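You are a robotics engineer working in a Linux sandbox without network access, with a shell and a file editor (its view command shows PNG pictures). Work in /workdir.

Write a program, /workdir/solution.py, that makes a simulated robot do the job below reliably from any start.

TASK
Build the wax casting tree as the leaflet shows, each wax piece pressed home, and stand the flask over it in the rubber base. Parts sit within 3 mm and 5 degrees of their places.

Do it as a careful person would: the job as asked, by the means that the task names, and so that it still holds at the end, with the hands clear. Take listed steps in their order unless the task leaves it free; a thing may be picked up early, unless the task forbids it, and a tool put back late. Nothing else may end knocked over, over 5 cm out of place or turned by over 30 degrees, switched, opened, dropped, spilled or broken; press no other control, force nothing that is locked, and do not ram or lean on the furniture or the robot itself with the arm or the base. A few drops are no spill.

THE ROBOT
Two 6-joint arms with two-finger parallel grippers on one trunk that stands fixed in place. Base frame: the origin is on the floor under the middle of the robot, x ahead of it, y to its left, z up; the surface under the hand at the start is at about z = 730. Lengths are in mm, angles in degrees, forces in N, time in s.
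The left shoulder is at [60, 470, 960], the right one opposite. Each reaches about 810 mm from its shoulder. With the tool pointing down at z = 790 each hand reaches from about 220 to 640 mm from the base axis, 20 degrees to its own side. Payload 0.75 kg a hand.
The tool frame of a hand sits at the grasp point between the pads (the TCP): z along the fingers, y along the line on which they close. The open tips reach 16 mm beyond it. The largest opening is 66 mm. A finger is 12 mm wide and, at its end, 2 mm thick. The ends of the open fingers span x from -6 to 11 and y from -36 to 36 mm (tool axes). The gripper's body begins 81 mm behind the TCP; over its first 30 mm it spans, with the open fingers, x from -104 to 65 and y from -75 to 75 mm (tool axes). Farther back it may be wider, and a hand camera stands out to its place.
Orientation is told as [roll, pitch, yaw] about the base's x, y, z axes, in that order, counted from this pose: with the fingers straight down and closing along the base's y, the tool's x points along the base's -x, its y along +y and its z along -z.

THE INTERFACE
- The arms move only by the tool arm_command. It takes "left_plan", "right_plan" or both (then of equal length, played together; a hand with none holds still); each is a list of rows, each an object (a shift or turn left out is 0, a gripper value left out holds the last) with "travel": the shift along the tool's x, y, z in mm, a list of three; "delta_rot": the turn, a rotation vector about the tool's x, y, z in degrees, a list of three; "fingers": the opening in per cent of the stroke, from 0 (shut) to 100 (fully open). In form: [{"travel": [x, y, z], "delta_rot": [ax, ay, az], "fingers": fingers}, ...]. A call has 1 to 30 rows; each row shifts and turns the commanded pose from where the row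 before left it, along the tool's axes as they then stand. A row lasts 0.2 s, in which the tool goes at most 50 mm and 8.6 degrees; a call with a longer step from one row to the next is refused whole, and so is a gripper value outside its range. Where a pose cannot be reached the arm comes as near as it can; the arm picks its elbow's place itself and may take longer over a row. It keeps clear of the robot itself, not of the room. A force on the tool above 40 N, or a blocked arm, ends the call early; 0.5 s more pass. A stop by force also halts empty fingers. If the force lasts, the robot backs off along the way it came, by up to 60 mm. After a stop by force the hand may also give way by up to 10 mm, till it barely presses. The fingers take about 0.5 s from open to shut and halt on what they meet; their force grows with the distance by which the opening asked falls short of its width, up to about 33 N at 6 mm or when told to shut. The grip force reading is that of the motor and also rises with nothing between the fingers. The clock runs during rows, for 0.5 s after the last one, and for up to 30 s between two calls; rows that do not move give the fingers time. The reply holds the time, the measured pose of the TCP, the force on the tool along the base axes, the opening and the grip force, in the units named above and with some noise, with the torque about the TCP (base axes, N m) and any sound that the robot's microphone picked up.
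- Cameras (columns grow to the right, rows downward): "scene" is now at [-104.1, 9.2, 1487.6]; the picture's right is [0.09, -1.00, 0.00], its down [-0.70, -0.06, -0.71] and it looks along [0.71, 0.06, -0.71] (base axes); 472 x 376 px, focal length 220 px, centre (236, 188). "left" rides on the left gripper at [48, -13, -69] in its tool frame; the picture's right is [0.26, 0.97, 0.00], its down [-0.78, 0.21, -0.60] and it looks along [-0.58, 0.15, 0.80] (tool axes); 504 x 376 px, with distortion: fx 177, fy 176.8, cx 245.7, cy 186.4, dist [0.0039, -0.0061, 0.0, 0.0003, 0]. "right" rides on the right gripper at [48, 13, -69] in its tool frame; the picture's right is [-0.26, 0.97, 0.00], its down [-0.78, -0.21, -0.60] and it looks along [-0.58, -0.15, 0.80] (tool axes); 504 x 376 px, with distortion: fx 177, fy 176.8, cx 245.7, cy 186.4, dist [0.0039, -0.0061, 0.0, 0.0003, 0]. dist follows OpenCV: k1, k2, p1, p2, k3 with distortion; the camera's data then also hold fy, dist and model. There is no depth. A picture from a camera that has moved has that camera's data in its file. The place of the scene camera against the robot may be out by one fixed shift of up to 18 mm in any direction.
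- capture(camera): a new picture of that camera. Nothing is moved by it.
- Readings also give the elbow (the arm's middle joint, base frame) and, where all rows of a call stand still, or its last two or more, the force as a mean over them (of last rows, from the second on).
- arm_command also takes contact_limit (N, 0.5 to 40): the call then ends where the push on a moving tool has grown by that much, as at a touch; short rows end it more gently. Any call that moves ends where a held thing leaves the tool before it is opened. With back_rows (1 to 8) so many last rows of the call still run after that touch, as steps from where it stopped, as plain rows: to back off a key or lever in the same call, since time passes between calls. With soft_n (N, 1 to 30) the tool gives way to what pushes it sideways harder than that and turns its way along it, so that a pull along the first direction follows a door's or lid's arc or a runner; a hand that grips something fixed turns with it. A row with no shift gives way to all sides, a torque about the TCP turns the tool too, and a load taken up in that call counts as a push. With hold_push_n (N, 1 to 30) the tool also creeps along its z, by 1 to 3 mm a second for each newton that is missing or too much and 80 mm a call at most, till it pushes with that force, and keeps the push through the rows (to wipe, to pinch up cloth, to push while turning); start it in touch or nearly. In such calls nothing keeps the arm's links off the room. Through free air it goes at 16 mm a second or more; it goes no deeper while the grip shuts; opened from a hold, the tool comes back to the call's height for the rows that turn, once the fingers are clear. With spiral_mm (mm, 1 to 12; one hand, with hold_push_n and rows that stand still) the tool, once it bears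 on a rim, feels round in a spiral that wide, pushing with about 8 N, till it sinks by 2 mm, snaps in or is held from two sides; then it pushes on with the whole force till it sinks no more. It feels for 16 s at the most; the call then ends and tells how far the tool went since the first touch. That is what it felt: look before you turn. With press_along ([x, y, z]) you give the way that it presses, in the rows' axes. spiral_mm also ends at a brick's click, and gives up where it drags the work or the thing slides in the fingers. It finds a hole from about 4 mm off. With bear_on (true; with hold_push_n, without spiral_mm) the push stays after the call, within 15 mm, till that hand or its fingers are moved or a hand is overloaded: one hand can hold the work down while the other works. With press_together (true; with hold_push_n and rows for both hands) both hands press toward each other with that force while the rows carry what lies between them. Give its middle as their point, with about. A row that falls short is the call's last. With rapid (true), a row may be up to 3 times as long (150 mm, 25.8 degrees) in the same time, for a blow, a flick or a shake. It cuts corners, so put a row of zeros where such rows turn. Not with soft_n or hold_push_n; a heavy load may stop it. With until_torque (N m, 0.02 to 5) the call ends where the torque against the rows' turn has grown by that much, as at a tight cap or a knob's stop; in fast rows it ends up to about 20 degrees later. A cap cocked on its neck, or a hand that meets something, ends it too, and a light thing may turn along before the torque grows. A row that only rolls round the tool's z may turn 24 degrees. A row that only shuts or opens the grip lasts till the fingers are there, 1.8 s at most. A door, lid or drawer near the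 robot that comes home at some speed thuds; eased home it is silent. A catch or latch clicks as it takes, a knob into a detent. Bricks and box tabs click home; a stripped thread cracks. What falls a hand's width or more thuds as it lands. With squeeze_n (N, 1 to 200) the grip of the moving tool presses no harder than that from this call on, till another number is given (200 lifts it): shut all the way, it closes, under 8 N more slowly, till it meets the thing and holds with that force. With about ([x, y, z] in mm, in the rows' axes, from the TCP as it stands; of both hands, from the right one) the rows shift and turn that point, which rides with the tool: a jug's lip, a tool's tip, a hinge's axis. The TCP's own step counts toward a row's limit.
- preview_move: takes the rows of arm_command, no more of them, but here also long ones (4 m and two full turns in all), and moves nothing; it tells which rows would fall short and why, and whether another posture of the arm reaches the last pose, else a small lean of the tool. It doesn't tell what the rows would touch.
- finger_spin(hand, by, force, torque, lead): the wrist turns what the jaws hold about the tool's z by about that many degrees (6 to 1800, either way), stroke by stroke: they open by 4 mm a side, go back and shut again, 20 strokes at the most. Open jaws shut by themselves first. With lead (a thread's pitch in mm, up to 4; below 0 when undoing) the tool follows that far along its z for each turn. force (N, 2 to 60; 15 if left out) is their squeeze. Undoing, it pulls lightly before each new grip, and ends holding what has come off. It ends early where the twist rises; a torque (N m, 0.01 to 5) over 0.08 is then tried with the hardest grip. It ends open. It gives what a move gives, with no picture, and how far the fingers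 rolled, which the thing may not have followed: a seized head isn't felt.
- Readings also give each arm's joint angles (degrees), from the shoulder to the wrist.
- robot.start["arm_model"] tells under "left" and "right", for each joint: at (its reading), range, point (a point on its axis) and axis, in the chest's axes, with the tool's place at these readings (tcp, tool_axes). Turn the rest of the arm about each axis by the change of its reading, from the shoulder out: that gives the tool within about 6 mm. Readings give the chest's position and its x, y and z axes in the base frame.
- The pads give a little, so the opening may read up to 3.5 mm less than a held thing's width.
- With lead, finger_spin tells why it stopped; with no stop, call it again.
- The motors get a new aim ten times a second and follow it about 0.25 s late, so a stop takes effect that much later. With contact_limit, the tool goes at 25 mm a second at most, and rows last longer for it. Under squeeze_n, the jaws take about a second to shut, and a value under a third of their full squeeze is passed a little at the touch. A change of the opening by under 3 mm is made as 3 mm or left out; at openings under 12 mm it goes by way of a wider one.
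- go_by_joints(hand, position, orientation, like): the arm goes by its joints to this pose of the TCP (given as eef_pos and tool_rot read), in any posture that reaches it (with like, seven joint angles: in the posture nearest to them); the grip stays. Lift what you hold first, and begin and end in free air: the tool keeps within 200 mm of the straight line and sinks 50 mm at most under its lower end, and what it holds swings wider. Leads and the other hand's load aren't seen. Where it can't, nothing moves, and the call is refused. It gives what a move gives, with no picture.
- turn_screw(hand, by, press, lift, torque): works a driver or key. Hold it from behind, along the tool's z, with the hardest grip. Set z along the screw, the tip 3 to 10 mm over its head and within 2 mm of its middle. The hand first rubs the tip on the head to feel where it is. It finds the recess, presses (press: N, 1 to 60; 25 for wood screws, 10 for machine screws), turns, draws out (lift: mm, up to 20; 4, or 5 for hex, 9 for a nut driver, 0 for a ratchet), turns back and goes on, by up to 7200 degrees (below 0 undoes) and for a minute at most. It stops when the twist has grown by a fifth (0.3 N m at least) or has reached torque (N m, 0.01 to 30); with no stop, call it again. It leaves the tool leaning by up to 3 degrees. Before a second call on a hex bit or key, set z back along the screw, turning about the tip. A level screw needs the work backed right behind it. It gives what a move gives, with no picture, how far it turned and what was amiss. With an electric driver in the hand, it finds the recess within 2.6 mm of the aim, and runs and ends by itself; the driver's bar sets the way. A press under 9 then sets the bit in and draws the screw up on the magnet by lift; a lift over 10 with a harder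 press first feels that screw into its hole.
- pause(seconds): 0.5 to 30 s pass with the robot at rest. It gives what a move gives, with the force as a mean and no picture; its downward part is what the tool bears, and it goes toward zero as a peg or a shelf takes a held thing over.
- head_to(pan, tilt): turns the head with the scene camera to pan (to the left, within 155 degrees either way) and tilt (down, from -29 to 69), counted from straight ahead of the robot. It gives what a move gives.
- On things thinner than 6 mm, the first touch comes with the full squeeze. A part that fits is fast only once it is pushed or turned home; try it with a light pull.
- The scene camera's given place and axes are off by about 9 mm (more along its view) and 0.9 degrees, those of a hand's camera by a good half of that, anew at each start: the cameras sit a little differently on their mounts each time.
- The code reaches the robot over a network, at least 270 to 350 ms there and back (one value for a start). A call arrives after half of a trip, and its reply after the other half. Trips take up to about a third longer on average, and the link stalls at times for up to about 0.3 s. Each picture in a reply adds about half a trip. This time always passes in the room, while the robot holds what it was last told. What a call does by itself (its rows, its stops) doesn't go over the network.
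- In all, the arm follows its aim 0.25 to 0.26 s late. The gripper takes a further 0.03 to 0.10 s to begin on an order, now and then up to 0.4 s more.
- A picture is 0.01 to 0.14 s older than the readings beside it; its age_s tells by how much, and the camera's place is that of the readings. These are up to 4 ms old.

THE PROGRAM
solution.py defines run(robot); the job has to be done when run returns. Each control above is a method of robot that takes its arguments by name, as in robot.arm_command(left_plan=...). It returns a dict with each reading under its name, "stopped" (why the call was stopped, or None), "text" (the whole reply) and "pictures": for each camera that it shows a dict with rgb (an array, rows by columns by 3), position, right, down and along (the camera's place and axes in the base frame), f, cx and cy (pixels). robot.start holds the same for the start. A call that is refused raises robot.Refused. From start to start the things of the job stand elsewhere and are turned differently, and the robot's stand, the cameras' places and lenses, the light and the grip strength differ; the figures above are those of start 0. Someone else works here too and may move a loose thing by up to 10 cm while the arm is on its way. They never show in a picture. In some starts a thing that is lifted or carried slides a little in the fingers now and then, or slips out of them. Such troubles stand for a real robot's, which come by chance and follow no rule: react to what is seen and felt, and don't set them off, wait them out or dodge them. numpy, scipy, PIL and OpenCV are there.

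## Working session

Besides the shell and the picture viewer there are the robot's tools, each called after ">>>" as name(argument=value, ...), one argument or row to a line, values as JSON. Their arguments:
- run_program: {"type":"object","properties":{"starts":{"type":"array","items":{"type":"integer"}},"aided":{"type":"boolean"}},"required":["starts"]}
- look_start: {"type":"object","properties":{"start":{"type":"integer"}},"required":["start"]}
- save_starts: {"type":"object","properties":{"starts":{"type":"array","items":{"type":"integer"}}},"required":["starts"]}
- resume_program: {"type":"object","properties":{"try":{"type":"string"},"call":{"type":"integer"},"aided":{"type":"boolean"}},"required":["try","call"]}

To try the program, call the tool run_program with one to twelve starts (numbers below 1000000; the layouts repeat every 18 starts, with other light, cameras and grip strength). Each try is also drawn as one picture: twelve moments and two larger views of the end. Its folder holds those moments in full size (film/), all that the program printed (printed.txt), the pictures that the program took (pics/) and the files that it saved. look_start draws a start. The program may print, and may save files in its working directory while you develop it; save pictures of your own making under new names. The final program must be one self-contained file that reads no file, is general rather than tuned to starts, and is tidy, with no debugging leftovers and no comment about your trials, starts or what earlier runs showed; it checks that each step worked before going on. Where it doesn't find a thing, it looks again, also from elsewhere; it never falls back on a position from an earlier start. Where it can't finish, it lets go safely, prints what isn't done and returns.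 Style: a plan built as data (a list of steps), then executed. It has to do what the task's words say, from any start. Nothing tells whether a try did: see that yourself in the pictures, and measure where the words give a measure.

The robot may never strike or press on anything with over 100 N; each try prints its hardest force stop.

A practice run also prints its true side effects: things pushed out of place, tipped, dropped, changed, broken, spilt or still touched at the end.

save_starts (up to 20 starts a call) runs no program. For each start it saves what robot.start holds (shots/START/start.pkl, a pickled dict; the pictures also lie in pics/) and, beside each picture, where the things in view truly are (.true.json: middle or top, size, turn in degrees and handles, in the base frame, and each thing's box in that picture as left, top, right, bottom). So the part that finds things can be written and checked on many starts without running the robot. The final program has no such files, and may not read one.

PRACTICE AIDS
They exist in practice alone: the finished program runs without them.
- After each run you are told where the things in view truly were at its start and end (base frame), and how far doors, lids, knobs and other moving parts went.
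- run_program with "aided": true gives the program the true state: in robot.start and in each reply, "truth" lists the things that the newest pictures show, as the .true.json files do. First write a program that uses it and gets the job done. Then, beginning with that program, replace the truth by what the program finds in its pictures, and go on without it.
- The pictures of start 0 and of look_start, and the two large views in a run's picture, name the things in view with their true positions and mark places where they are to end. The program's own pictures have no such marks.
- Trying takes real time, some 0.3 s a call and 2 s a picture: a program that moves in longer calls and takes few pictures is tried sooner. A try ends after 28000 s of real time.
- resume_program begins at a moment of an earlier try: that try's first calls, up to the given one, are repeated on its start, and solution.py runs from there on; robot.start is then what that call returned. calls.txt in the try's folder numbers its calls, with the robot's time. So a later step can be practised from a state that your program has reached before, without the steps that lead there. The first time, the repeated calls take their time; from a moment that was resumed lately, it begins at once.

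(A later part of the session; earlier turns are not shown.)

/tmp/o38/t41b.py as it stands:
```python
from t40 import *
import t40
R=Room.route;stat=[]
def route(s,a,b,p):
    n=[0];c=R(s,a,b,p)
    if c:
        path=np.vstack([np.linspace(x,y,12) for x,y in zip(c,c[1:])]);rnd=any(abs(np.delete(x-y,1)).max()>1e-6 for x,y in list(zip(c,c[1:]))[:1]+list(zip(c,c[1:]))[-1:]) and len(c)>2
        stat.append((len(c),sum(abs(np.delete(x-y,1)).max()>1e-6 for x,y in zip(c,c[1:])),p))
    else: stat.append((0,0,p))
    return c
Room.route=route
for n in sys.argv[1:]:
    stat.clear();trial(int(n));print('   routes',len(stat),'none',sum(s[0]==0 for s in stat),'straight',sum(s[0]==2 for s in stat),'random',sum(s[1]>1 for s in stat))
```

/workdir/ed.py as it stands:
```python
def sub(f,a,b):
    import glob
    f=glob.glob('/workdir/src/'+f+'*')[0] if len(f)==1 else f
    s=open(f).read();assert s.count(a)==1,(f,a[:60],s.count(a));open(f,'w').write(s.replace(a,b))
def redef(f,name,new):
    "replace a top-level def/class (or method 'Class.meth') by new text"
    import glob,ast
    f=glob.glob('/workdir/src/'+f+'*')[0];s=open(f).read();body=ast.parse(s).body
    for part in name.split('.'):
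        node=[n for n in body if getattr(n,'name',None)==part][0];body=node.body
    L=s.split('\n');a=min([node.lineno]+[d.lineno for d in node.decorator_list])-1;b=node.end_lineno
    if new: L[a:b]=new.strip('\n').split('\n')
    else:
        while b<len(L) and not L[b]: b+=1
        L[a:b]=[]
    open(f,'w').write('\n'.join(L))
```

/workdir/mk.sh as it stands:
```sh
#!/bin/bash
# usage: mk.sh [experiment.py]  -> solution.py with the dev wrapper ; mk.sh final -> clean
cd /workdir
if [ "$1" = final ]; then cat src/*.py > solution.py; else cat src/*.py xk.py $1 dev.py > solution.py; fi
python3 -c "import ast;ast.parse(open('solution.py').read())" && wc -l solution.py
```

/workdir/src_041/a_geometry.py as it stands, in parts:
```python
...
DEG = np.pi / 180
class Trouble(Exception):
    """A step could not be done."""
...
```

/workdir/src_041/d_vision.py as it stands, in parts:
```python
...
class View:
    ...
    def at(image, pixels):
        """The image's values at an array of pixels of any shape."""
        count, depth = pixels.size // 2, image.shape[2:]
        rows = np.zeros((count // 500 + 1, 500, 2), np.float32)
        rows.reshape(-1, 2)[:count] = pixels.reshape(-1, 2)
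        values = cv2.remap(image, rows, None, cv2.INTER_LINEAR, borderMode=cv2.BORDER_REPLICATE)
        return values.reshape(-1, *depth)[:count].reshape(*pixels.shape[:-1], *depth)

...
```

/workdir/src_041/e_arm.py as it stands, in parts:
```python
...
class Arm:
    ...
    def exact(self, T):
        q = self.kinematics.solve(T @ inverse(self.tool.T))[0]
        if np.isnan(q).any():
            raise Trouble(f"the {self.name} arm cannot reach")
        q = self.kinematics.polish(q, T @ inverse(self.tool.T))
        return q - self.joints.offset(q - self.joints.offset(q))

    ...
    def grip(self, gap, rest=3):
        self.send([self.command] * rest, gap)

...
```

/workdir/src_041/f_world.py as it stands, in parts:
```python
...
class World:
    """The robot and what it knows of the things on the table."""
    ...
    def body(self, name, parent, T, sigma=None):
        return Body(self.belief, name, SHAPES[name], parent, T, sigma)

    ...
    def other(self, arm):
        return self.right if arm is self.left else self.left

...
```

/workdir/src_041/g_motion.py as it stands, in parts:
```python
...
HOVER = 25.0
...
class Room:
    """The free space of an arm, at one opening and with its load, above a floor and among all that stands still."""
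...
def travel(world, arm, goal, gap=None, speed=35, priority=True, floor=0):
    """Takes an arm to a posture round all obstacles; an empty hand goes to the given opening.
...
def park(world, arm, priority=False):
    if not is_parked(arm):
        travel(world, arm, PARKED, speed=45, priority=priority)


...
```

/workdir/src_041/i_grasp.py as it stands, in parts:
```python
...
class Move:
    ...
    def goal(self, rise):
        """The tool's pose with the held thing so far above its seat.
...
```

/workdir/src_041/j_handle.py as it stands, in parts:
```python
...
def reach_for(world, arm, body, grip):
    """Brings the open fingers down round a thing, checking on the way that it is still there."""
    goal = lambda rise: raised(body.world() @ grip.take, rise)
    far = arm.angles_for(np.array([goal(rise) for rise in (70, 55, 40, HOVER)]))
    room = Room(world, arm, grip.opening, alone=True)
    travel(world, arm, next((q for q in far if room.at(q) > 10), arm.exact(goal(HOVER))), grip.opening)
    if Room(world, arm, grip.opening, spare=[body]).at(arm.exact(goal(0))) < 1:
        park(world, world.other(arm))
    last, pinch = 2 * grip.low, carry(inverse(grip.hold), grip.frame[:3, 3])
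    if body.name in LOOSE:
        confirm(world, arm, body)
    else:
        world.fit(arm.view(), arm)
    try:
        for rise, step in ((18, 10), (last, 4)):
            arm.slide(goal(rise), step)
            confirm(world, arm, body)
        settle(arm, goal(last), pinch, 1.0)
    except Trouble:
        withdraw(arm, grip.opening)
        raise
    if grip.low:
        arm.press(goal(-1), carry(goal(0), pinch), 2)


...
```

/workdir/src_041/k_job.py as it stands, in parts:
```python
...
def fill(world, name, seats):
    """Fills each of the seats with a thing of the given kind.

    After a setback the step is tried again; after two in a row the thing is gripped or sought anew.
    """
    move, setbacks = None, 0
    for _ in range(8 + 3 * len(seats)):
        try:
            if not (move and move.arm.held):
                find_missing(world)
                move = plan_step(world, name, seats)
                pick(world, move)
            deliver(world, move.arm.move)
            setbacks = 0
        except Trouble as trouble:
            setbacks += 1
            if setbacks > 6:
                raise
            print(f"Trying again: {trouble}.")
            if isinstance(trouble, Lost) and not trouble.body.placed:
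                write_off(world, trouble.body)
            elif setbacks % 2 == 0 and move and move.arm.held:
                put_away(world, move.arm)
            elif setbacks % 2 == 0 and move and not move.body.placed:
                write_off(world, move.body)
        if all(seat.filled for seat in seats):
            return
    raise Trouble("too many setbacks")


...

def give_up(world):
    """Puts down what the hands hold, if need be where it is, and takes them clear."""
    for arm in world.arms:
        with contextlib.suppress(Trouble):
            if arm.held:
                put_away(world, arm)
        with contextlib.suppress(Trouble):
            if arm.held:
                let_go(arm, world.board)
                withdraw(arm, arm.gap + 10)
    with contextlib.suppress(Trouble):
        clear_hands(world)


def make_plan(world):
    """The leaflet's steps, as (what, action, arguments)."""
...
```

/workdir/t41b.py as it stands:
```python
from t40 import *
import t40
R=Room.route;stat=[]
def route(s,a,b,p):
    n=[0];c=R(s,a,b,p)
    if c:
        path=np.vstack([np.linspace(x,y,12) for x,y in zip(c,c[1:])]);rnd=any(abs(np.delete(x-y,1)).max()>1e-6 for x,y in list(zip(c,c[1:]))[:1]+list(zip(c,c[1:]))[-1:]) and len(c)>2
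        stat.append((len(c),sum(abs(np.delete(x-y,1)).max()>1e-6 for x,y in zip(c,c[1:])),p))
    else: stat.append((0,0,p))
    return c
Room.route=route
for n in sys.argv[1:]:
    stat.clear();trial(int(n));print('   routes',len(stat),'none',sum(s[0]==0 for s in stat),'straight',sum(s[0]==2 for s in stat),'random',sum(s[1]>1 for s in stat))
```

```bash
cd /workdir; export OMP_NUM_THREADS=1 OPENBLAS_NUM_THREADS=1; cat > p.py <<'E'
from ed import *
sub('j','''    travel(world, arm, next((q for q in far if room.at(q) > 10), arm.exact(goal(HOVER))), grip.opening)
    if Room(world, arm, grip.opening, spare=[body]).at(arm.exact(goal(0))) < 1:
        park(world, world.other(arm))
''','''    above = next((q for q in far if room.at(q) > 10), arm.exact(goal(HOVER)))
    apart = Room(world, arm, grip.opening, spare=world.things + world.fixtures)
    if body.placed or min(apart.at(q, 50) for q in (above, arm.exact(goal(0)))) < 45:
        park(world, world.other(arm), priority=True)
    travel(world, arm, above, grip.opening)
''')
sub('j','''    """Brings the open fingers down round a thing, checking on the way that it is still there."""''',
'''    """Brings the open fingers down round a thing, checking on the way that it is still there.

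    The other arm is parked first if it is close, or if the thing is a part of the tree, which is about to be turned.
    """''')
sub('k','''    for _ in range(8 + 3 * len(seats)):
        try:
''','''    for _ in range(9 + 3 * len(seats)):
        if all(seat.filled for seat in seats):
            return
        try:
''')
sub('k','''        if all(seat.filled for seat in seats):
            return
    raise Trouble("too many setbacks")''','''    raise Trouble("too many setbacks")''')
sub('k','def give_up(world):','def free_hands(world):')
redef('k','run','''def carry_out(world, action, arguments):
    """Does a step, if need be a second time from free hands; tells whether it is done."""
    for verdict in ("Starting the step anew", "Giving up"):
        try:
            action(world, *arguments)
            return True
        except (Trouble, ValueError) as trouble:
            print(f"{verdict}: {trouble}.")
            free_hands(world)
    return False


def run(robot):
    world = World(robot)
    plan = make_plan(world)
    for number, (what, action, arguments) in enumerate(plan):
        if not carry_out(world, action, arguments):
            print("Not done: " + "; ".join(step[0] for step in plan[number:]) + ".")
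            return
        print(f"Done: {what}.")
''')
E
python3 p.py; grep -n give_up *.py src/*.py | grep -v "^solution\|^sol_"; tail -62 src/k_job.py; sed -n 80,140p xt.py
```

```text
e11.py:211:sub('k','''def make_plan(world):''','''def give_up(world):
e11.py:222:''','''            give_up(world)
p.py:26:sub('k','def give_up(world):','def free_hands(world):')


def take_stance(world):
    world.builder, angle = plan_stance(world)
    turn_tree(world, world.red, angle, 5)


def free_hands(world):
    """Puts down what the hands hold, if need be where it is, and takes them clear."""
    for arm in world.arms:
        with contextlib.suppress(Trouble):
            if arm.held:
                put_away(world, arm)
        with contextlib.suppress(Trouble):
            if arm.held:
                let_go(arm, world.board)
                withdraw(arm, arm.gap + 10)
    with contextlib.suppress(Trouble):
        clear_hands(world)


def make_plan(world):
    """The leaflet's steps, as (what, action, arguments)."""
    trunk = lambda parent, top: [Seat(parent, shift(z=top - PEG), SQUARE)]
    cups = lambda parent, places, top: [Seat(parent, shift(x, y, top - PEG), FLAT) for x, y in places]
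    any_way = spins(*range(0, 360, 15))
    rim = [Seat(world.base, shift(z=BASE_FLOOR), any_way, BASE_RIM - BASE_FLOOR, rise=165, play=5, snaps=False)]
    return [
        ("find the board", find_board, ()),
        ("find the tiers and the flask", find_missing, ()),
        ("press the red tier into the base", fill, ("red", trunk(world.base, BOSS_TOP))),
        ("bring the cups within reach", take_stance, ()),
        ("press the rings into the red cups", fill, ("ring", cups(world.red, RED_CUPS, RED_CUP_TOP))),
        ("press the green tier into the red one", fill, ("green", trunk(world.red, RED_TOP))),
        ("press the leaves into the green cups", fill, ("leaf", cups(world.green, GREEN_CUPS, GREEN_CUP_TOP))),
        ("press the fan into the top", fill, ("fan", cups(world.green, [(0, 0)], GREEN_TOP))),
        ("leave the tree square to the board", turn_tree, (world.stock["fan"][0], 0, 2.5)),
        ("stand the flask in the base", fill, ("flask", rim)),
        ("take the hands clear", clear_hands, ()),
    ]


def carry_out(world, action, arguments):
    """Does a step, if need be a second time from free hands; tells whether it is done."""
    for verdict in ("Starting the step anew", "Giving up"):
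        try:
            action(world, *arguments)
            return True
        except (Trouble, ValueError) as trouble:
            print(f"{verdict}: {trouble}.")
            free_hands(world)
    return False


def run(robot):
    world = World(robot)
    plan = make_plan(world)
    for number, (what, action, arguments) in enumerate(plan):
        if not carry_out(world, action, arguments):
            print("Not done: " + "; ".join(step[0] for step in plan[number:]) + ".")
            return
        print(f"Done: {what}.")
hook('slide',_slide,Arm)
def _enter(o,m):
    r=None
    try: r=o(m);return r
    finally: log('  enter',r,_flush(),DEV['W'].sounds)
hook('enter',_enter)
def _push(o,W,m):
    try: o(W,m)
    finally: log('  push',_flush(),W.sounds)
hook('press_home',_push)
def _release(o,W,m):
    try: o(W,m)
    finally: log(' released',m.body.name,'at',rel(m.body,m.seat.world()),'sup %.2f/%d'%(m.body.support,m.body.samples),'base',rel(W.base,W.board.world()))
    stash(W)
hook('release',_release)
def _setdown(o,W,m):
    log(' set_down',m.body.name,'to',m.seat.T[:2,3]);return o(W,m)
hook('set_down',_setdown)
def _inspect(o,W,b,place):
    DEV['note']='inspect';r=o(W,b,place);log(' inspect',b.name,np.round(place),r,rel(b,W.board.world()),'world',b.middle.round(1),'sup %.2f/%d'%(b.support,b.samples));return r
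hook('inspect',_inspect)
def _confirm(o,W,arm,b):
    DEV['note']='confirm';T=b.world()
    try: o(W,arm,b)
    finally: log('  confirm',b.name,'sup %.2f/%d'%(b.support,b.samples),'moved',rel(b,T))
hook('confirm',_confirm)
def _init(o,s,*a): o(s,*a);log('  TROUBLE',a[0] if a else '')
Trouble.__init__=lambda s,*a:_init(Exception.__init__,s,*a)
_job=run
def run(robot):
    if not RESUME: return _job(robot)
    DEV['base']=int(RESUME.split('_')[-1][:-4]);W,DEV['plan'],first=unstash(robot,RESUME);DEV['W']=W
    if first<=2: make_plan(W)
    for i,(w,f,a) in list(enumerate(DEV['plan']))[first:]:
        _step(i,f,W,*a)
```

```bash
cd /workdir; cat src/a_geometry.py src/b_models.py src/c_belief.py
```

```text
"""Builds the wax casting tree and stands the flask over it.

Every thing is a solid model whose outline is fitted to the camera pictures. One Kalman filter
holds the places of the things together with the errors of the arms and of the cameras.
Lengths are in mm and joint angles in degrees.
"""
import contextlib
import functools
import itertools

import cv2
import numpy as np
from scipy.linalg import block_diag
from scipy.spatial import ConvexHull
from scipy.spatial.distance import cdist
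from scipy.spatial.transform import Rotation

# ------------------------------------------------------------------------------------ geometry

EX, EY, EZ = np.eye(3)
DEG = np.pi / 180


class Trouble(Exception):
    """A step could not be done."""


def unit(v):
    return v / np.maximum(np.linalg.norm(v, axis=-1, keepdims=True), 1e-12)


def skew(v):
    return np.array([[0, -v[2], v[1]], [v[2], 0, -v[0]], [-v[1], v[0], 0]])


def turn(vector):
    """The rotation matrix of a rotation vector in radians."""
    angle = max(np.linalg.norm(vector), 1e-12)
    K = skew(np.asarray(vector) / angle)
    return np.eye(3) + np.sin(angle) * K + (1 - np.cos(angle)) * K @ K


def pose(R=np.eye(3), p=(0, 0, 0)):
    T = np.eye(4)
    T[:3, :3], T[:3, 3] = R, p
    return T


def shift(x=0, y=0, z=0):
    return pose(p=(x, y, z))


def spin(degrees, axis=EZ):
    return pose(turn(axis * degrees * DEG))


def spins(*angles):
    return np.array([spin(angle) for angle in angles])


def inverse(T):
    return pose(T[:3, :3].T, -T[:3, :3].T @ T[:3, 3])


def carry(T, points):
    return np.asarray(points) @ T[:3, :3].T + T[:3, 3]


def twist(x):
    return pose(turn(x[3:]), x[:3])


def untwist(T):
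    return np.r_[T[:3, 3], Rotation.from_matrix(T[:3, :3]).as_rotvec()]


def adjoint(T):
    R = T[:3, :3]
    return np.block([[R, skew(T[:3, 3]) @ R], [np.zeros((3, 3)), R]])


def between(A, B, share):
    return A @ twist(share * untwist(inverse(A) @ B))


def heading(T):
    return np.arctan2(T[1, 0], T[0, 0]) / DEG


def angle_between(a, b):
    return np.arccos(np.clip(unit(a) @ unit(b), -1, 1)) / DEG


def wrap(angle, period=360):
    return (angle + period / 2) % period - period / 2


def spread(mm, degrees):
    """Six standard deviations of a pose; each argument is one number or three."""
    return np.r_[np.ones(3) * mm, np.ones(3) * degrees * DEG]


def distinct(rows, cell):
    """One of the rows for each cell of a grid."""
    return rows[np.unique(np.round(rows / cell) + 0.0, axis=0, return_index=True)[1]]


def box(*ranges):
    return np.array(list(itertools.product(*ranges)), float)


def circle(radius, sides):
    t = np.arange(sides + 1) * 2 * np.pi / sides
    return radius * (1 + (np.pi / sides) ** 2 / 3) * np.c_[np.cos(t), np.sin(t)]


def rod(a, b, radius, end_radius=None, sides=16):
    a, b = np.array(a, float), np.array(b, float)
    along = unit(b - a)
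    across = unit(np.cross(along, EY if abs(along[1]) < 0.9 else EX))
    rim = circle(1, sides)[1:] @ [across, np.cross(along, across)]
    return np.vstack([a + radius * rim, b + (end_radius or radius) * rim])


def post(x, y, low, high, radius, end_radius=None, sides=16):
    return rod([x, y, low], [x, y, high], radius, end_radius, sides)


def lathe(section, sides):
    """The convex pieces of a ring whose section is given as (radius, z) corners."""
    rims = np.array([np.c_[circle(r, sides), np.full(sides + 1, z)] for r, z in section])
    return [rims[:, i:i + 2].reshape(-1, 3) for i in range(sides)]


def tube(inner, outer, low, high, sides=36):
    return lathe(list(itertools.product((inner, outer), (low, high))), sides)


def loft(sections):
    return [np.vstack(pair) for pair in zip(sections, sections[1:])]


class Shape:
    """A solid made of convex parts, given as (material, list of corner arrays) pairs."""

    def __init__(self, *groups):
        self.parts = [corners for _, parts in groups for corners in parts]
        self.material = np.array([material for material, parts in groups for _ in parts])
        self.faces, balls, edges = [], [], []
        for number, corners in enumerate(self.parts):
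            hull = ConvexHull(corners)
            normals = hull.equations[:, :3]
            self.faces.append(distinct(hull.equations, 1e-4))
            middle = (corners.min(0) + corners.max(0)) / 2
            balls.append([*middle, np.linalg.norm(corners - middle, axis=1).max()])
            edges += [[*corners[face[i - 1]], *corners[face[i - 2]], *normals[f], *normals[other], number]
                      for f, face in enumerate(hull.simplices) for i, other in enumerate(hull.neighbors[f])
                      if other > f and normals[f] @ normals[other] < 0.99999]
        most = max(map(len, self.faces))
        self.planes = np.array([np.vstack([p, np.tile(p[0], (most - len(p), 1))]) for p in self.faces])
        self.balls, self.edges = np.array(balls), np.array(edges)
        self.corners = np.vstack(self.parts)
        self.middle, self.half = (self.corners.min(0) + self.corners.max(0)) / 2, np.ptp(self.corners, axis=0) / 2
        self.radius = np.linalg.norm(self.corners - self.middle, axis=1).max()
        self.probes = distinct(self.corners, 2 + self.radius / 12)

    def cast(self, eye, rays):
        """Distance, material and surface normal where each ray first meets the solid."""
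        offset = self.balls[:, :3] - eye
        tangent = (offset ** 2).sum(1) - self.balls[:, 3] ** 2
        near = offset @ rays.T > np.where(tangent > 0, np.sqrt(np.abs(tangent)), -np.inf)[:, None]
        nearness, material, normal = np.full(len(rays), 1e-9), np.full(len(rays), ROOM), np.zeros_like(rays)
        for part in np.flatnonzero(near.any(1)):
            ray, normals = np.flatnonzero(near[part]), self.faces[part][:, :3]
            height = normals @ eye + self.faces[part][:, 3] + 1e-9
            crossing = (normals / -height[:, None]) @ rays[ray].T
            entries = crossing[height > 0]
            entry = entries.min(0) if len(entries) else 0
            hit = entry > np.maximum(crossing[height < 0].max(0), nearness[ray])
            if hit.any():
                nearness[ray[hit]], material[ray[hit]] = entry[hit], self.material[part]
                normal[ray[hit]] = normals[height > 0][entries[:, hit].argmin(0)]
        return 1 / nearness, material, normal

    def outline(self, eye, step):
        """Points on the outline and the creases, a given angle apart, with their outward normals."""
        a, b, first, second = np.split(self.edges[:, :12], 4, axis=1)
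        front, other = ((eye - a) * first).sum(1) > 0, ((eye - a) * second).sum(1) > 0
        keep = (front != other) | (front & ((first * second).sum(1) < 0.5))
        a, b, outward, part = a[keep], b[keep], (first + second)[keep], self.edges[keep, 12].astype(int)
        length = np.linalg.norm(unit(a - eye) - unit(b - eye), axis=1) / step
        ends = np.r_[0, np.cumsum(length)]
        at = np.arange(0.5, ends[-1])
        i = np.searchsorted(ends, at) - 1
        points = a[i] + ((at - ends[i]) / length[i])[:, None] * (b - a)[i]
        normals = unit(np.cross((b - a)[i], points - eye))
        normals *= np.sign((normals * outward[i]).sum(1) + 1e-9)[:, None]
        return points, normals, self.material[part[i]]

    def filling(self, step):
        """A grid of points that fills the solid."""
        grid = self.middle + box(*[np.arange(step / 2 - half, half, step) for half in self.half])
        return grid[np.any([(grid @ p[:, :3].T + p[:, 3]).max(1) < 0 for p in self.planes], axis=0)]

    def downsides(self, count, rng):
        """Directions that may point down when the solid lies at rest; broad sides come up most often."""
        hull = ConvexHull(self.corners)
        a, b, c = self.corners[hull.simplices].swapaxes(0, 1)
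        odds = (np.cross(b - a, c - a) ** 2).sum(1)
        return rng.choice(hull.equations[:, :3], count, p=odds / odds.sum())

    def clearance(self, points, radii, within):
        """A lower bound of the distance between the solid and a set of balls."""
        near = (np.abs(points - self.middle) - self.half).max(1) - radii < within
        if not near.any():
            return within
        points, radii = points[near], radii[near]
        rough = np.linalg.norm(points[:, None] - self.balls[:, :3], axis=2) - self.balls[:, 3]
        i, part = np.nonzero(rough - radii[:, None] < within)
        planes = self.planes[part]
        distance = (np.einsum("nfj,nj->nf", planes[..., :3], points[i]) + planes[..., 3]).max(1)
        return (np.maximum(distance, rough[i, part]) - radii[i]).min(initial=within)


# -------------------------------------------------------------------------------------- models

ROOM, TABLE, BOARD, WOOD, YELLOW, RED, GREEN, RUBBER, STEEL, SHADE, HOLE, FINGER, ROBOT = range(13)
# How each material looks beside the board: log(R/G), log(G/B) and a share of log brightness.
LOOKS = np.array([[-0.15, -0.15, 0.2], [-0.05, 0.1, 0.25], [0, 0, 0], [0.15, 0.2, 0.1], [0.05, 0.7, 0.15],
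                  [0.9, -0.15, -0.1], [-0.9, 0.25, 0.05], [-0.25, -0.25, -0.35], [-0.08, -0.08, -0.15],
                  [-0.08, -0.08, -0.45], [0, 0, -0.7], [-0.25, -0.25, -0.35], [-0.25, -0.25, -0.35]])

PEG = 9.0
BOSS_TOP, BASE_FLOOR, BASE_RIM, RACK_TOP = 22.0, 8.0, 20.0, 14.0
RED_TOP, RED_CUP_TOP, GREEN_TOP, GREEN_CUP_TOP = 45.5, 29.2, 53.5, 40.5
RED_CUPS = [(27, 0), (0, 27), (-27, 0), (0, -27)]
GREEN_CUPS = [(17.7, 17.7), (-17.7, 17.7), (-17.7, -17.7), (17.7, -17.7)]
RACKS = {"ring": [(-110, y) for y in (290, 240, 190, 140)],
         "leaf": [(-20, y) for y in (290, 240, 190, 140)],
         "fan": [(70, 190)]}
LOOSE = ("red", "green", "flask")
PUCKS = [(-105, -135), (-105, -240)]
FLASK_RADIUS, FLASK_BORE, FLASK_HEIGHT, FLASK_WEIGHT = 44.3, 42.3, 140.0, 4.5
FLASK_HOLES = [(angle + 15 * (row % 2), 30 + 20 * row) for row in range(5) for angle in range(0, 360, 30)]


def round_hole(x, y, z):
    return post(x, y, z - 0.1, z + 0.05, 2.2, sides=12)


def square_hole(x, y, z):
    return box((x - 3.1, x + 3.1), (y - 3.1, y + 3.1), (z - 0.1, z + 0.05))


def tier(colour, trunk, hole, cups, cup_top):
    low = cup_top - 12.5
    return Shape((colour, [box((-2.7, 2.7), (-2.7, 2.7), (0, PEG)), *trunk]),
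                 (colour, [post(x, y, low, cup_top, 5.1) for x, y in cups]),
                 (colour, [rod([0, 0, low - 4.7], [x, y, low + 0.5], 2.3, sides=8) for x, y in cups]),
                 (HOLE, [hole] + [round_hole(x, y, cup_top) for x, y in cups]))


def flat_piece(sections):
    stem = [post(0, 0, 0.1, PEG, 1.85, 2, sides=12), post(0, 0, PEG, 14, 3.55, 1.95, sides=12)]
    return Shape((YELLOW, stem + loft(sections)))


def blade(taper, widths):
    """A leaf-like piece with a lens-shaped section, from its half widths at several heights."""
    lens = np.sign(circle(1, 12)[1:]) * np.abs(circle(1, 12)[1:]) ** 0.8
    return flat_piece([np.c_[lens * [2 + taper * (width - 7), width], np.full(12, z)] for z, width in widths])


def band():
    section = [(side * share, radius) for side in (-1, 1) for share, radius in ((0.7, 9.3), (1, 10.1), (0.65, 10.9))]
    return flat_piece([np.array([[x * (3.07 + 0.66 * z), radius * y, 24.9 + radius * z] for x, radius in section])
                       for y, z in circle(1, 20)])


def finger(side, grow=0.0):
    """One finger in the tool's frame, with the jaws shut."""
    sections = [(16 + grow, -1.2, 7.9, 1.1), (-20, -13.6, 15.4, 17.1), (-38, -19.6, 19.2, 24.4),
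                (-48, -23, 28.1, 25.4), (-54, -25, 27.8, 26), (-60, -23.5, 23.2, 27.9), (-81, -17, 17, 26)]
    parts = loft([box((far - grow, near + grow), side * np.array([1.55 - 0.09 * z - grow, back + grow]), (z,))
                  for z, far, near, back in sections])
    return Shape((ROBOT if grow else FINGER, parts[:2]), (ROBOT, parts[2:]))


SHAPES = {
    "board": Shape((BOARD, [box((-180, 140), (-330, 330), (-9, 0))]),
                   (WOOD, [box((x - 11, x + 11), (120, 310), (0, RACK_TOP)) for (x, _), *_ in RACKS.values()]),
                   (WOOD, tube(52.6, 59.9, 0, 6) + [post(x, y, 0, RACK_TOP, 14) for x, y in PUCKS]),
                   (HOLE, [round_hole(x, y, RACK_TOP) for holes in RACKS.values() for x, y in holes]),
                   (HOLE, [square_hole(x, y, RACK_TOP) for x, y in PUCKS])),
    "base": Shape((RUBBER, tube(45, 52, 0, BASE_RIM) + [post(0, 0, 0, BASE_FLOOR, 48), post(0, 0, 0, BOSS_TOP, 12)]),
                  (HOLE, [square_hole(0, 0, BOSS_TOP)])),
    "red": tier(RED, [post(0, 0, PEG, RED_TOP, 5.9), post(0, 0, 34, RED_TOP, 6.8)],
                square_hole(0, 0, RED_TOP), RED_CUPS, RED_CUP_TOP),
    "green": tier(GREEN, [post(0, 0, PEG, GREEN_TOP, 5.9)], round_hole(0, 0, GREEN_TOP), GREEN_CUPS, GREEN_CUP_TOP),
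    "ring": band(),
    "leaf": blade(0.09, [(13, 0.9), (16, 3.2), (20, 6.5), (25, 8.2), (30, 7.9), (35, 6.2), (39, 3.9), (43.4, 0.4)]),
    "fan": blade(0, [(13, 1.45), (18, 2.45), (24, 4.45), (30, 7.5), (35, 10.5), (38, 9.8), (40.9, 2.2)]),
    "flask": Shape((STEEL, tube(FLASK_BORE, FLASK_RADIUS, 0, FLASK_HEIGHT)),
                   (SHADE, tube(FLASK_BORE - 0.1, FLASK_BORE + 0.1, 0, FLASK_HEIGHT - 0.1)),
                   (HOLE, [carry(spin(angle), rod([FLASK_RADIUS, 0, z], [FLASK_RADIUS + 0.15, 0, z], 4.7, sides=10))
                           for angle, z in FLASK_HOLES])),
    "table": Shape((TABLE, [box((-215, 330), (-370, 900), (-40, -9))])),
    "leaflet": Shape((ROOM, [np.vstack([box((150, 230), (-330, 330), (-9,)), box((200, 230), (-330, 330), (265,))])])),
    "platform": Shape((ROBOT, [box((-300, 203), (-630, 630), (755, 835)), box((-300, -60), (-90, 90), (835, 1550))])),
}


# -------------------------------------------------------------------------------------- belief

class Belief:
    """The covariance of all that is uncertain. Each node owns some entries of the error state."""

    def __init__(self):
        self.nodes, self.P = [], np.zeros((0, 0))

    def add(self, node, sigma):
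        self.nodes.append(node)
        self.P = block_diag(self.P, np.diag(sigma ** 2))
        return slice(len(self.P) - len(sigma), len(self.P))

    def root(self):
        values, vectors = np.linalg.eigh(self.P)
        return vectors * np.sqrt(np.maximum(values, 0))

    def correct(self, x, P):
        for node in self.nodes:
            node.absorb(x[node.slot])
        self.P = (P + P.T) / 2

    def measure(self, H, error, sigma):
        gain = self.P @ H.T @ np.linalg.inv(H @ self.P @ H.T + np.diag(sigma ** 2))
        self.correct(gain @ error, self.P - gain @ H @ self.P)


class Frame:
    """A pose on a parent frame; with sigma it is uncertain and part of the belief."""

    def __init__(self, belief, parent, T, sigma=None):
        self.belief, self.parent, self.T = belief, parent, T
        self.slot = None if sigma is None else belief.add(self, sigma)

    def absorb(self, x):
        self.T = self.T @ twist(x)

    def world(self, x=None):
        T = self.T if x is None or self.slot is None else self.T @ twist(x[self.slot])
        return self.parent.world(x) @ T if self.parent else T

    @property
    def position(self):
        return self.world()[:3, 3]

    def jacobian(self):
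        """The twist of this frame, in the world's axes, for each entry of the error state."""
        J = self.parent.jacobian() if self.parent else np.zeros((6, len(self.belief.P)))
        if self.slot is not None:
            J[:, self.slot] += adjoint(self.world())
        return J

    def loosen(self, sigma, at=np.eye(4)):
        """Allows for an unknown movement, told in the axes of the local pose `at`."""
        A = adjoint(at) * sigma
        self.belief.P[self.slot, self.slot] += A @ A.T

    def reset(self, parent, T, sigma, at=np.eye(4)):
        self.parent, self.T = parent, T
        self.belief.P[self.slot, :] = self.belief.P[:, self.slot] = 0
        self.loosen(sigma, at)

    def attach(self, parent):
        """Hands the frame over to another parent without moving it."""
        T, F = self.world(), np.eye(len(self.belief.P))
        F[self.slot] = adjoint(inverse(T)) @ (self.jacobian() - parent.jacobian())
        self.belief.P = F @ self.belief.P @ F.T
        self.parent, self.T = parent, inverse(parent.world()) @ T

    def pin(self, T, sigma, at=np.eye(4)):
        """Takes the pose on the parent to be T, as firmly as sigma says in the axes of `at`."""
        H = np.zeros((6, len(self.belief.P)))
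        H[:, self.slot] = adjoint(inverse(at))
        self.belief.measure(H, untwist(inverse(self.T @ at) @ T @ at), sigma)


class Body(Frame):
    """A solid at a frame.

    support: the share of its outline found in the last picture, of which `least` is needed to accept it.
    footing: the same for its peg alone.
    """

    def __init__(self, belief, name, shape, parent, T, sigma=None):
        super().__init__(belief, parent, T, sigma)
        self.name, self.shape = name, shape
        self.support = self.footing = self.samples = self.misses = 0
        self.placed, self.least = False, {"flask": 0.3, "board": 0.5}.get(name, 0.4)

    @property
    def middle(self):
        return carry(self.world(), self.shape.middle)
```

```bash
cd /workdir; cat src/d_vision.py; sed -n 1,130p src/e_arm.py
```

```text
# -------------------------------------------------------------------------------------- vision

HEAD_HEIGHT = 1350.0


def first_hits(bodies, poses, eye, rays):
    """Distance, material and normal of the first surface along each ray."""
    distance, material, normal = np.full(len(rays), 1e9), np.full(len(rays), ROOM), np.zeros_like(rays)
    for body, T in zip(bodies, poses):
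        offset, radius = carry(T, body.shape.middle) - eye, body.shape.radius
        near = np.flatnonzero(offset @ offset - (rays @ offset) ** 2 < radius ** 2)
        if len(near):
            far, stuff, facing = body.shape.cast(carry(inverse(T), eye), rays[near] @ T[:3, :3])
            closer = far < distance[near]
            i = near[closer]
            distance[i], material[i], normal[i] = far[closer], stuff[closer], facing[closer] @ T[:3, :3].T
    return distance, material, normal


class Outline:
    """The visible edge points of one body, in its own frame, with the change of look across each."""

    def __init__(self, body, points, normals, contrast):
        self.body, self.points, self.normals, self.contrast = body, points, normals, contrast


class View:
    """A picture, taken by a camera whose pose is a frame of the belief."""

    def __init__(self, picture, camera):
        self.camera, self.rgb = camera, picture["rgb"]
        self.focal = np.array([picture["f"], picture.get("fy", picture["f"])])
        self.centre = np.array([picture["cx"], picture["cy"]])
        self.distortion = np.array(picture.get("dist", np.zeros(5)), float)
        self.size = np.array(self.rgb.shape[1::-1])
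        self.colour = cv2.GaussianBlur(self.rgb.astype(np.float32), (0, 0), 0.6)
        r, g, b = np.log(self.colour + 8).transpose(2, 0, 1)
        glare = np.maximum(self.colour[..., 1] - self.colour[..., 2] - 60, 0) / 100  # overexposed yellow is pale
        self.looks = {0: np.dstack([r - g, g - b + glare, (r + g) * 0.175])}
        self.noise = max(1.5, np.median(np.linalg.norm(self.colour[:, 2:] - self.colour[:, :-2], axis=2)) / 2)

    def pixels(self, points):
        """Projects points given in the camera's frame."""
        x, y = np.moveaxis(points[..., :2] / np.maximum(points[..., 2:], 1e-3), -1, 0)
        k1, k2, p1, p2, k3 = self.distortion
        r = np.minimum(x * x + y * y, 4)
        g = 1 + r * (k1 + r * (k2 + r * k3))
        bent = [x * g + 2 * p1 * x * y + p2 * (r + 2 * x * x), y * g + 2 * p2 * x * y + p1 * (r + 2 * y * y)]
        return np.stack(bent, -1) * self.focal + self.centre

    def project(self, points):
        return self.pixels(carry(inverse(self.camera.world()), points))

    def rays(self, pixels):
        plain = (np.reshape(pixels, (-1, 1, 2)) - self.centre) / self.focal
        plain = cv2.undistortPoints(plain, np.eye(3), self.distortion)[:, 0]
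        return unit(np.c_[plain, np.ones(len(plain))]) @ self.camera.world()[:3, :3].T

    def inside(self, pixels, margin=4):
        return ((pixels >= margin) & (pixels < self.size - margin)).all(-1)

    def look(self, blur):
        if blur not in self.looks:
            self.looks[blur] = cv2.GaussianBlur(self.looks[0], (0, 0), blur)
        return self.looks[blur]

    @staticmethod
    def at(image, pixels):
        """The image's values at an array of pixels of any shape."""
        count, depth = pixels.size // 2, image.shape[2:]
        rows = np.zeros((count // 500 + 1, 500, 2), np.float32)
        rows.reshape(-1, 2)[:count] = pixels.reshape(-1, 2)
        values = cv2.remap(image, rows, None, cv2.INTER_LINEAR, borderMode=cv2.BORDER_REPLICATE)
        return values.reshape(-1, *depth)[:count].reshape(*pixels.shape[:-1], *depth)

    def outlines(self, wanted, scene, x=None):
        camera = self.camera.world(x)
        eye, poses, found = camera[:3, 3], [body.world(x) for body in scene], []
        for body in wanted:
            T = body.world(x)
            step = 1.5 if body.shape.radius < 50 else 3.5
            points, normals, inner = body.shape.outline(carry(inverse(T), eye), step / self.focal[0])
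            seen = carry(inverse(camera) @ T, points)
            keep = (seen[:, 2] > 15) & self.inside(self.pixels(seen))
            found.append((points[keep], normals[keep], inner[keep], T))
        sight = np.vstack([carry(T, points) - eye for points, _, _, T in found])
        side = np.vstack([normals @ T[:3, :3].T for _, normals, _, T in found]) / self.focal[0]
        inner = np.concatenate([item[2] for item in found])
        far, rays = np.linalg.norm(sight, axis=1), unit(sight)
        hits = first_hits(scene, poses, eye, unit(np.vstack([rays, rays - side, rays + 1.5 * side])))
        distance, material, normal = (a.reshape(3, len(rays), *a.shape[1:]) for a in hits)
        crease = np.isin(inner, (WOOD, BOARD, RUBBER)) & ((normal[1] * normal[2]).sum(1) < 0.5)
        visible = (distance[0] > far - 0.3) & (material[1] == inner) & ((material[2] != inner) | crease)
        visible &= (distance[2] > far * 0.95 - 3) & (material[2] != ROBOT) & ~np.isin(inner, (ROBOT, SHADE))
        visible &= (inner != BOARD) | (eye[2] > HEAD_HEIGHT)  # close up, its edge is mixed up with shadows
        visible &= (inner != HOLE) | ((normal[1] * rays).sum(1) < -0.45)
        contrast = LOOKS[inner] - LOOKS[material[2]]
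        contrast[np.linalg.norm(contrast, axis=1) < 0.22] = 0
        cuts = np.cumsum([len(item[0]) for item in found])[:-1]
        return [Outline(body, points[ok], normals[ok], change[ok]) for body, (points, normals, _, _), ok, change
                in zip(wanted, found, np.split(visible, cuts), np.split(contrast, cuts)) if ok.sum() >= 8]

    def linearize(self, outline, T):
        """Pixels, outward directions and pixel shifts per twist of an outline at pose T in the camera."""
        seen = carry(T, outline.points)
        pixels = self.pixels(seen)
        slopes = np.stack([self.pixels(seen + 0.01 * axis) - pixels for axis in T[:3, :3].T], -1) / 0.01
        along = np.cross(outline.normals, unit(seen) @ T[:3, :3])
        across = unit(np.einsum("nij,nj->ni", slopes, along))[:, ::-1] * [1, -1]
        across *= np.sign(np.einsum("ni,nij,nj->n", across, slopes, outline.normals))[:, None]
        return pixels, across, np.concatenate([slopes, np.cross(outline.points[:, None], slopes)], -1)

    def agreement(self, pixels, across, contrast, blur):
        """How well the picture changes across edge points as their materials lead one to expect."""
        image, step = self.look(blur), across * max(1.3, 1.2 * blur)
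        change = self.at(image, pixels - step) - self.at(image, pixels + step)
        return (change * contrast).sum(-1) / np.maximum((contrast ** 2).sum(-1), 0.05) ** 0.75

    def edges(self, pixels, across, contrast, reach):
        """The distance from each point to the nearest fitting edge, and that edge's worth."""
        steps = np.arange(-np.ceil(reach) - 1, np.ceil(reach) + 1.1, 0.5)
        line, along = pixels[:, None] + across[:, None] * steps[:, None], across[:, None, ::-1] * [0.7, -0.7]
        profile = sum(self.at(self.colour, line + k * along) for k in (-1, 0, 1)) / 3
        slope = np.linalg.norm(profile[:, 2:] - profile[:, :-2], axis=2)
        before, peak, after = slope[:, :-2], slope[:, 1:-1], slope[:, 2:]
        fitting = np.clip(self.agreement(line[:, 2:-2], across[:, None], contrast[:, None], 0) / 0.2, 0, 1)
        fitting[~contrast.any(1)] = 0.5
        worth = fitting * np.clip(peak / self.noise / 3 - 0.2, 0, 1) * (peak >= before) * (peak > after)
        rank = worth * np.sqrt(peak) * np.exp(-0.5 * (steps[2:-2] / reach) ** 2)
        best = np.arange(len(pixels)), rank.argmax(1)
        bend = np.minimum(before - 2 * peak + after, -1e-6)[best]
        return steps[2:-2][best[1]] + np.clip(0.25 * (before - after)[best] / bend, -0.5, 0.5), worth[best]

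    def scan(self, frame, bodies, scene, poses):
        """How well the picture shows the bodies, for each of several poses of the frame they stand on."""
        outlines = self.outlines(bodies, scene)
        if not outlines:
            return np.zeros(len(poses))
        local = [inverse(frame.world()) @ outline.body.world() for outline in outlines]
        points = np.vstack([carry(T, outline.points) for outline, T in zip(outlines, local)])
        normals = np.vstack([outline.normals @ T[:3, :3].T for outline, T in zip(outlines, local)])
        contrast, scores = np.vstack([outline.contrast for outline in outlines]), []
        points, normals, contrast = points[::2], normals[::2], contrast[::2]
        for batch in np.array_split(poses, len(poses) // 1000 + 1):
            pixels, beside = (self.project(p @ batch[:, :3, :3].transpose(0, 2, 1) + batch[:, None, :3, 3])
                              for p in (points, points + normals))
            fitting = self.agreement(pixels, unit(beside - pixels), contrast, 1)
            scores.append((np.clip(fitting * 2.5, -0.3, 1) * self.inside(pixels, 0)).mean(1))
        return np.concatenate(scores)

    def search(self, outlines, gains, rng):
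        """A coarse search among the likely states for the one that puts the outlines on edges."""
        rows = []
        for outline, gain in zip(outlines, gains):
            pixels, across, shifts = self.linearize(outline, inverse(self.camera.world()) @ outline.body.world())
            usable = np.flatnonzero(outline.contrast.any(1))
            pick = usable[::1 + len(usable) // int(4 * np.sqrt(len(usable)) + 1)]
            rows.append((pixels[pick], across[pick], outline.contrast[pick], shifts[pick] @ gain))
        pixels, across, contrast, shifts = map(np.concatenate, zip(*rows))
        if len(pixels) < 8:
            return np.zeros(shifts.shape[2])
        flat = shifts.reshape(-1, shifts.shape[2])
        power, axes = np.linalg.eigh(flat.T @ flat / len(pixels))
        size, axes = np.sqrt(power[power > 0.1]), axes[:, power > 0.1]
        if size.max(initial=0) < 1:
            return np.zeros(shifts.shape[2])
        shifts = (flat @ axes).T.astype(np.float32)
        states = rng.standard_normal((1500, len(size))) * 1.3
        for blur in [b for b in (6, 4, 4, 3, 2, 2) if b < size.max()] + [1, 1, 0, 0]:
            states[0] = 0
            moved = pixels + (states @ shifts).reshape(len(states), -1, 2)
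            score = (np.clip(self.agreement(moved, across, contrast, blur) * 2.5, -0.3, 1) * self.inside(moved, 0))
            best = states[np.argsort((states ** 2).sum(1) - score.mean(1) * 150)[:25]]
            jitter = rng.standard_normal((500, len(size))) * np.minimum(0.6, max(blur, 0.7) * 0.6 / size)
            states = np.vstack([best[:1], best, best[rng.integers(25, size=500)] + jitter * rng.random((500, 1))])
        return axes @ best[0]

    def fit(self, wanted, scene, rng, needed=()):
        """Updates the belief from this picture; nothing changes unless the needed bodies are found."""
        belief = self.camera.belief
        count = len(belief.P)
        for body in wanted:
            body.support = body.samples = 0
        outlines = self.outlines(wanted, scene)
        if not outlines:
            return not needed
        root, own = belief.root(), self.camera.jacobian()
        gains = {body: adjoint(inverse(body.world())) @ (body.jacobian() - own) @ root for body in wanted}
        state = self.search(outlines, [gains[o.body] for o in outlines], rng)
        slack = {body: np.zeros(7) for body in wanted}
        for round_, reach in enumerate((3.5, 3, 2.5, 2, 1.5, 1.5, 1.5)):
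            x = root @ state
            if round_ in (0, 3):
                outlines = self.outlines(wanted, scene, x)
            camera, terms = inverse(self.camera.world(x)), []
            H, g = np.eye(count), -state
            for outline in outlines:
                body = outline.body
                term = self.evidence(outline, camera @ body.world(x), slack[body], reach)
                if round_ < 3 or body.support > 0.25:
                    terms.append((body, *term))
            for body, A, b, floor in terms:
                ease = A[:6] @ np.linalg.inv(A + np.linalg.inv(floor))
                H += gains[body].T @ (A[:6, :6] - ease @ A[:, :6]) @ gains[body]
                g = g + gains[body].T @ (b[:6] - ease @ b)
            step = np.linalg.solve(H, g)
            state = state + step
            for body, A, b, floor in terms:
                slack[body] = np.linalg.solve(A + np.linalg.inv(floor), b - A[:, :6] @ gains[body] @ step)
        if any(body.support < body.least for body in needed):
            return False
        belief.correct(root @ state, root @ np.linalg.solve(H, root.T))
        return True

    def evidence(self, outline, T, slack, reach):
        """Normal equations for a body's twist and for a swelling of its outline, with their noise floor.

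        The slimmer an outline is, the less it tells of movements along the line of sight.
        """
        body = outline.body
        pixels, across, shifts = self.linearize(outline, T)
        J = np.c_[np.einsum("ni,nij->nj", across, shifts), outline.contrast.any(1)]
        expected = J @ slack
        error, worth = self.edges(pixels + across * expected[:, None], across, outline.contrast, reach)
        weight = worth / (1 + (error / (0.6 * reach)) ** 2) ** 2
        usable, found = outline.contrast.any(1), worth * (np.abs(error) < 1)
        foot = found[usable & (outline.points[:, 2] < PEG + 5)]
        body.samples, body.support = usable.sum(), found[usable].sum() / max(usable.sum(), 1)
        body.footing = foot.mean() if len(foot) >= 10 and body.name in RACKS else 1
        weight *= min(1, np.sqrt(100 / len(weight))) / 0.6 ** 2
        centre = outline.points.mean(0)
        sight = carry(T, centre) @ T[:3, :3]
        depth = adjoint(shift(*centre)) @ block_diag(sight[:, None], skew(unit(sight)))
        floor = np.diag(np.r_[spread(np.linalg.norm(sight) * 6e-4, 0.15 if body.shape.radius < 50 else 0.03), 0.2] ** 2)
        floor[:6, :6] += depth @ depth.T / (np.linalg.eigvalsh(np.cov(pixels.T))[0] + 4) ** 2
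        return J.T @ (J * weight[:, None]), J.T @ (weight * (error + expected)), floor


# ---------------------------------------------------------------------------------------- arms

JOINTS = [0, 1, 3, 4, 5, 6]
TOOL_DOWN = np.diag([-1.0, 1.0, -1.0])
FULL_GAP = 66.0
JOINT_ERRORS = np.array([1.3, 0.7, 0.8, 3, 2, 3, 0.4, 0.4, 0.4, 0.3]) * DEG
STOPS = np.array([180, 69.5, 180, 180, 180, 180])


def picture_pose(picture):
    axes = np.c_[picture["right"], picture["down"], picture["along"]]
    return pose(Rotation.from_matrix(axes).as_matrix(), picture["position"])


def within_limits(q):
    return ((q > [-100, -60, 21, -150, 12, -168]) & (q < [100, 67, 150, 150, 120, 168])).all(-1)


class Kinematics:
    """A six-joint arm with a spherical wrist, as the robot's own model describes it."""

    def __init__(self, model, chest):
        self.at = np.array(model["at"])[JOINTS]
        self.points, self.axes = np.array(model["point"])[JOINTS] + chest, unit(np.array(model["axis"])[JOINTS])
        self.tool = pose(Rotation.from_matrix(np.array(model["tool_axes"]).T).as_matrix(), model["tcp"] + chest)
        self.tool, self.points, self.axes = self.chain(np.zeros(6))
        self.at = np.zeros(6)
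        self.shoulder, elbow, wrist = self.points[[1, 2, 4]]
        self.upper, self.fore = elbow - self.shoulder, wrist - elbow
        self.wrist = carry(inverse(self.tool), wrist)
        self.signs = np.sign([self.axes[0, 2], self.axes[3] @ self.fore, self.axes[5] @ self.fore])

    def chain(self, q):
        """The tool's pose and each joint's point and axis."""
        T, points, axes = np.eye(4), [], []
        for point, axis, angle in zip(self.points, self.axes, (q - self.at) * DEG):
            points.append(carry(T, point))
            axes.append(T[:3, :3] @ axis)
            R = turn(axis * angle)
            T = T @ pose(R, point - R @ point)
        return T @ self.tool, np.array(points), np.array(axes)

    def forward(self, q):
        return self.chain(q)[0]

    def solve(self, poses):
        """Joint angles, elbow up and wrist bent down, for tool poses; NaN where out of reach."""
        poses = np.reshape(poses, (-1, 4, 4))
        x, y, z = (poses[:, :3, :3] @ self.wrist + poses[:, :3, 3] - self.shoulder).T
        a, b, far = np.linalg.norm(self.upper), np.linalg.norm(self.fore), np.sqrt(x * x + y * y + z * z)
        rise, azimuth = np.arctan2(z, np.hypot(x, y)), np.arctan2(y, x)
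        upper = rise + np.arccos(np.clip((a * a + far * far - b * b) / (2 * a * far), -1, 1))
        fore = rise - np.arccos(np.clip((b * b + far * far - a * a) / (2 * b * far), -1, 1))
        shoulder = np.arctan2(self.upper[2], self.upper[0]) - upper
        pitch = np.arctan2(self.fore[2], self.fore[0]) - fore
        forearm = Rotation.from_euler("ZY", np.c_[azimuth, pitch])
        wrist = forearm.inv() * Rotation.from_matrix(poses[:, :3, :3] @ self.tool[:3, :3].T)
        roll, bend, spin_ = wrist.as_euler("ZYZ").T
        q = np.c_[azimuth * self.signs[0], shoulder, pitch - shoulder,
                  roll * self.signs[1], bend, spin_ * self.signs[2]] / DEG
        q[far > a + b - 1] = np.nan
        return q

    def polish(self, q, T, rounds=2):
        """Newton steps that bring joint angles onto a tool pose."""
        for _ in range(rounds):
            now, points, axes = self.chain(q)
            J = np.vstack([np.cross(axes, now[:3, 3] - points).T, 200 * axes.T])
            error = np.r_[T[:3, 3] - now[:3, 3], 200 * Rotation.from_matrix(T[:3, :3] @ now[:3, :3].T).as_rotvec()]
            q = q + J.T @ np.linalg.solve(J @ J.T + 25 * np.eye(6), error) / DEG
        return q


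class Joints:
    """The end of an arm's chain: the joint readings, their offsets and their flex under gravity."""

    def __init__(self, belief, kinematics):
        self.belief, self.kinematics = belief, kinematics
        self.q, self.errors = np.zeros(6), np.zeros(10)
        self.slot = belief.add(self, JOINT_ERRORS)
        self.cache = None, None

    def absorb(self, x):
        self.errors = self.errors + x / DEG

    def effects(self, q):
        """The change of each joint angle for each error."""
        upper, fore = np.sin(q[1] * DEG), np.sin((q[1] + q[2]) * DEG)
        ahead, (roll, bend) = np.cos((q[1] + q[2]) * DEG), q[3:5] * DEG
        hand = fore * np.cos(bend) + ahead * np.sin(bend) * np.cos(roll)
        loads = [(0.6 * upper + 0.4 * fore + 0.1 * hand), 0.8 * fore + 0.2 * hand,
                 -fore * np.sin(bend) * np.sin(roll), fore * np.cos(bend) * np.cos(roll) + ahead * np.sin(bend)]
        return np.c_[np.eye(6), np.eye(6)[:, 1:5] * loads]

    def offset(self, q):
        return self.effects(q) @ self.errors

    def chain(self, x=None):
        q = self.q + self.effects(self.q) @ (self.errors if x is None else self.errors + x[self.slot] / DEG)
        if not np.array_equal(q, self.cache[0]):
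            self.cache = q, self.kinematics.chain(q)
        return self.cache[1]

    def world(self, x=None):
        return self.chain(x)[0]

    def jacobian(self):
        _, points, axes = self.chain()
        J = np.zeros((6, len(self.belief.P)))
        J[:, self.slot] = np.vstack([np.cross(points, axes).T, axes.T]) @ self.effects(self.q)
        return J


# Each joint is a spring (N m a degree) between its aim and its angle. Within a band of lag (degrees)
# friction holds it and it only creeps (time constant in s); the readings show a share of that friction.
STIFFNESS = np.array([3.5, 3.75, 7.3, 1.1, 2.4, 0.9])
BAND = np.array([[-0.125, -1.5, -0.39, -0.19, -0.2, -0.18], [0.125, 0.89, 0.31, 0.19, 0.2, 0.18]])
CREEP = np.array([10, 50, 10, 12, 12, 12])
FRICTION_SHOWN = 0.57
NUDGES = np.array(list(itertools.product(range(-3, 4), repeat=3)))
WANDER = spread(0.5, 0.15)
FINGERS = [finger(side) for side in (-1, 1)]
FINGER_COVERS = [finger(side, grow=0.9) for side in (-1, 1)]
HOUSING = Shape((ROBOT, [box((-27, 27), (-76, 76), (-128, -81)), box((-104, -20), (-23, 23), (-155, -88)),
                         post(0, 0, -235, -128, 32, sides=8)]))
LINK = Shape((ROBOT, [post(0, 0, -20, 320, 32, sides=8)]))


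def finger_balls(shape):
    """Balls (x, y, z, radius) that trace the surface of a finger."""
```

```bash
cd /workdir; export OMP_NUM_THREADS=1 OPENBLAS_NUM_THREADS=1; cat > p.py <<'E'
from ed import *
sub('b','''PEG = 9.0
''','''# The sizes of the kit. Places on the board are counted from under the middle of the base, heights from a part's foot.
PEG = 9.0
''')
sub('e','''JOINT_ERRORS = np.array([1.3, 0.7, 0.8, 3, 2, 3, 0.4, 0.4, 0.4, 0.3]) * DEG
STOPS = np.array([180, 69.5, 180, 180, 180, 180])
''','''JOINT_ERRORS = np.array([1.3, 0.7, 0.8, 3, 2, 3, 0.4, 0.4, 0.4, 0.3]) * DEG  # six offsets and four flexes
STOPS = np.array([180, 69.5, 180, 180, 180, 180])  # the farthest aim of each joint in a push
''')
sub('d','HEAD_HEIGHT = 1350.0','HEAD_HEIGHT = 1350.0  # only the scene camera is higher than this')
E
python3 p.py; (python3 t41b.py 6 16 0 > o1.txt 2>&1 &) ; python3 t41b.py 4 11 15 > o2.txt 2>&1; sleep 3; cat o1.txt o2.txt | cut -c1-150; ./mk.sh xt.py
```

```text
6 cpu 21 sim 950 calls 274 pics 161 Rred t45 s60 b28 o213; TURN 27; Lring t47 s59 b30 o130; Lring t42 s58 b36 o168; Lring t42 s52 b29 o121; Lring t42 
   routes 50 none 1 straight 18 random 2
16 cpu 25 sim 960 calls 271 pics 156 Rred t35 s48 b56 o188; TURN 19; Lring t47 s60 b28 o150; Lring t42 s58 b33 o134; Lring t42 s53 b27 o140; Lring t42
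   routes 54 none 5 straight 21 random 5
0 cpu 29 sim 819 calls 233 pics 130 Lred t35 s49 b56 o183; TURN 0; Lring t42 s45 b43 o172; Lring t42 s46 b46 o228; Lring t42 s39 b40 o164; Lring t42 s
   routes 49 none 4 straight 22 random 6
4 cpu 30 sim 925 calls 253 pics 133 Rred t35 s50 b67 o264; TURN 0; Rring t22 s44 b55 o171; Rring t42 s46 b55 o216; Rring t42 s38 b49 o192; Rring t42 s
   routes 53 none 0 straight 22 random 3
11 cpu 42 sim 1121 calls 303 pics 158 Rred t35 s46 b50 o266; TURN 0; Lring t42 s51 b53 RELAY o196; Rring t22 k-17 s49 b58 o217; Rring t32 s50 b56 o248
   routes 64 none 1 straight 18 random 3
15 cpu 35 sim 1045 calls 285 pics 152 Rred t35 s49 b68 o182; TURN 0; Rring t27 s40 b47 o210; Rring t42 s42 b48 o193; Rring t52 s37 b47 o230; Rring t47
   routes 62 none 3 straight 18 random 4
2393 solution.py
```

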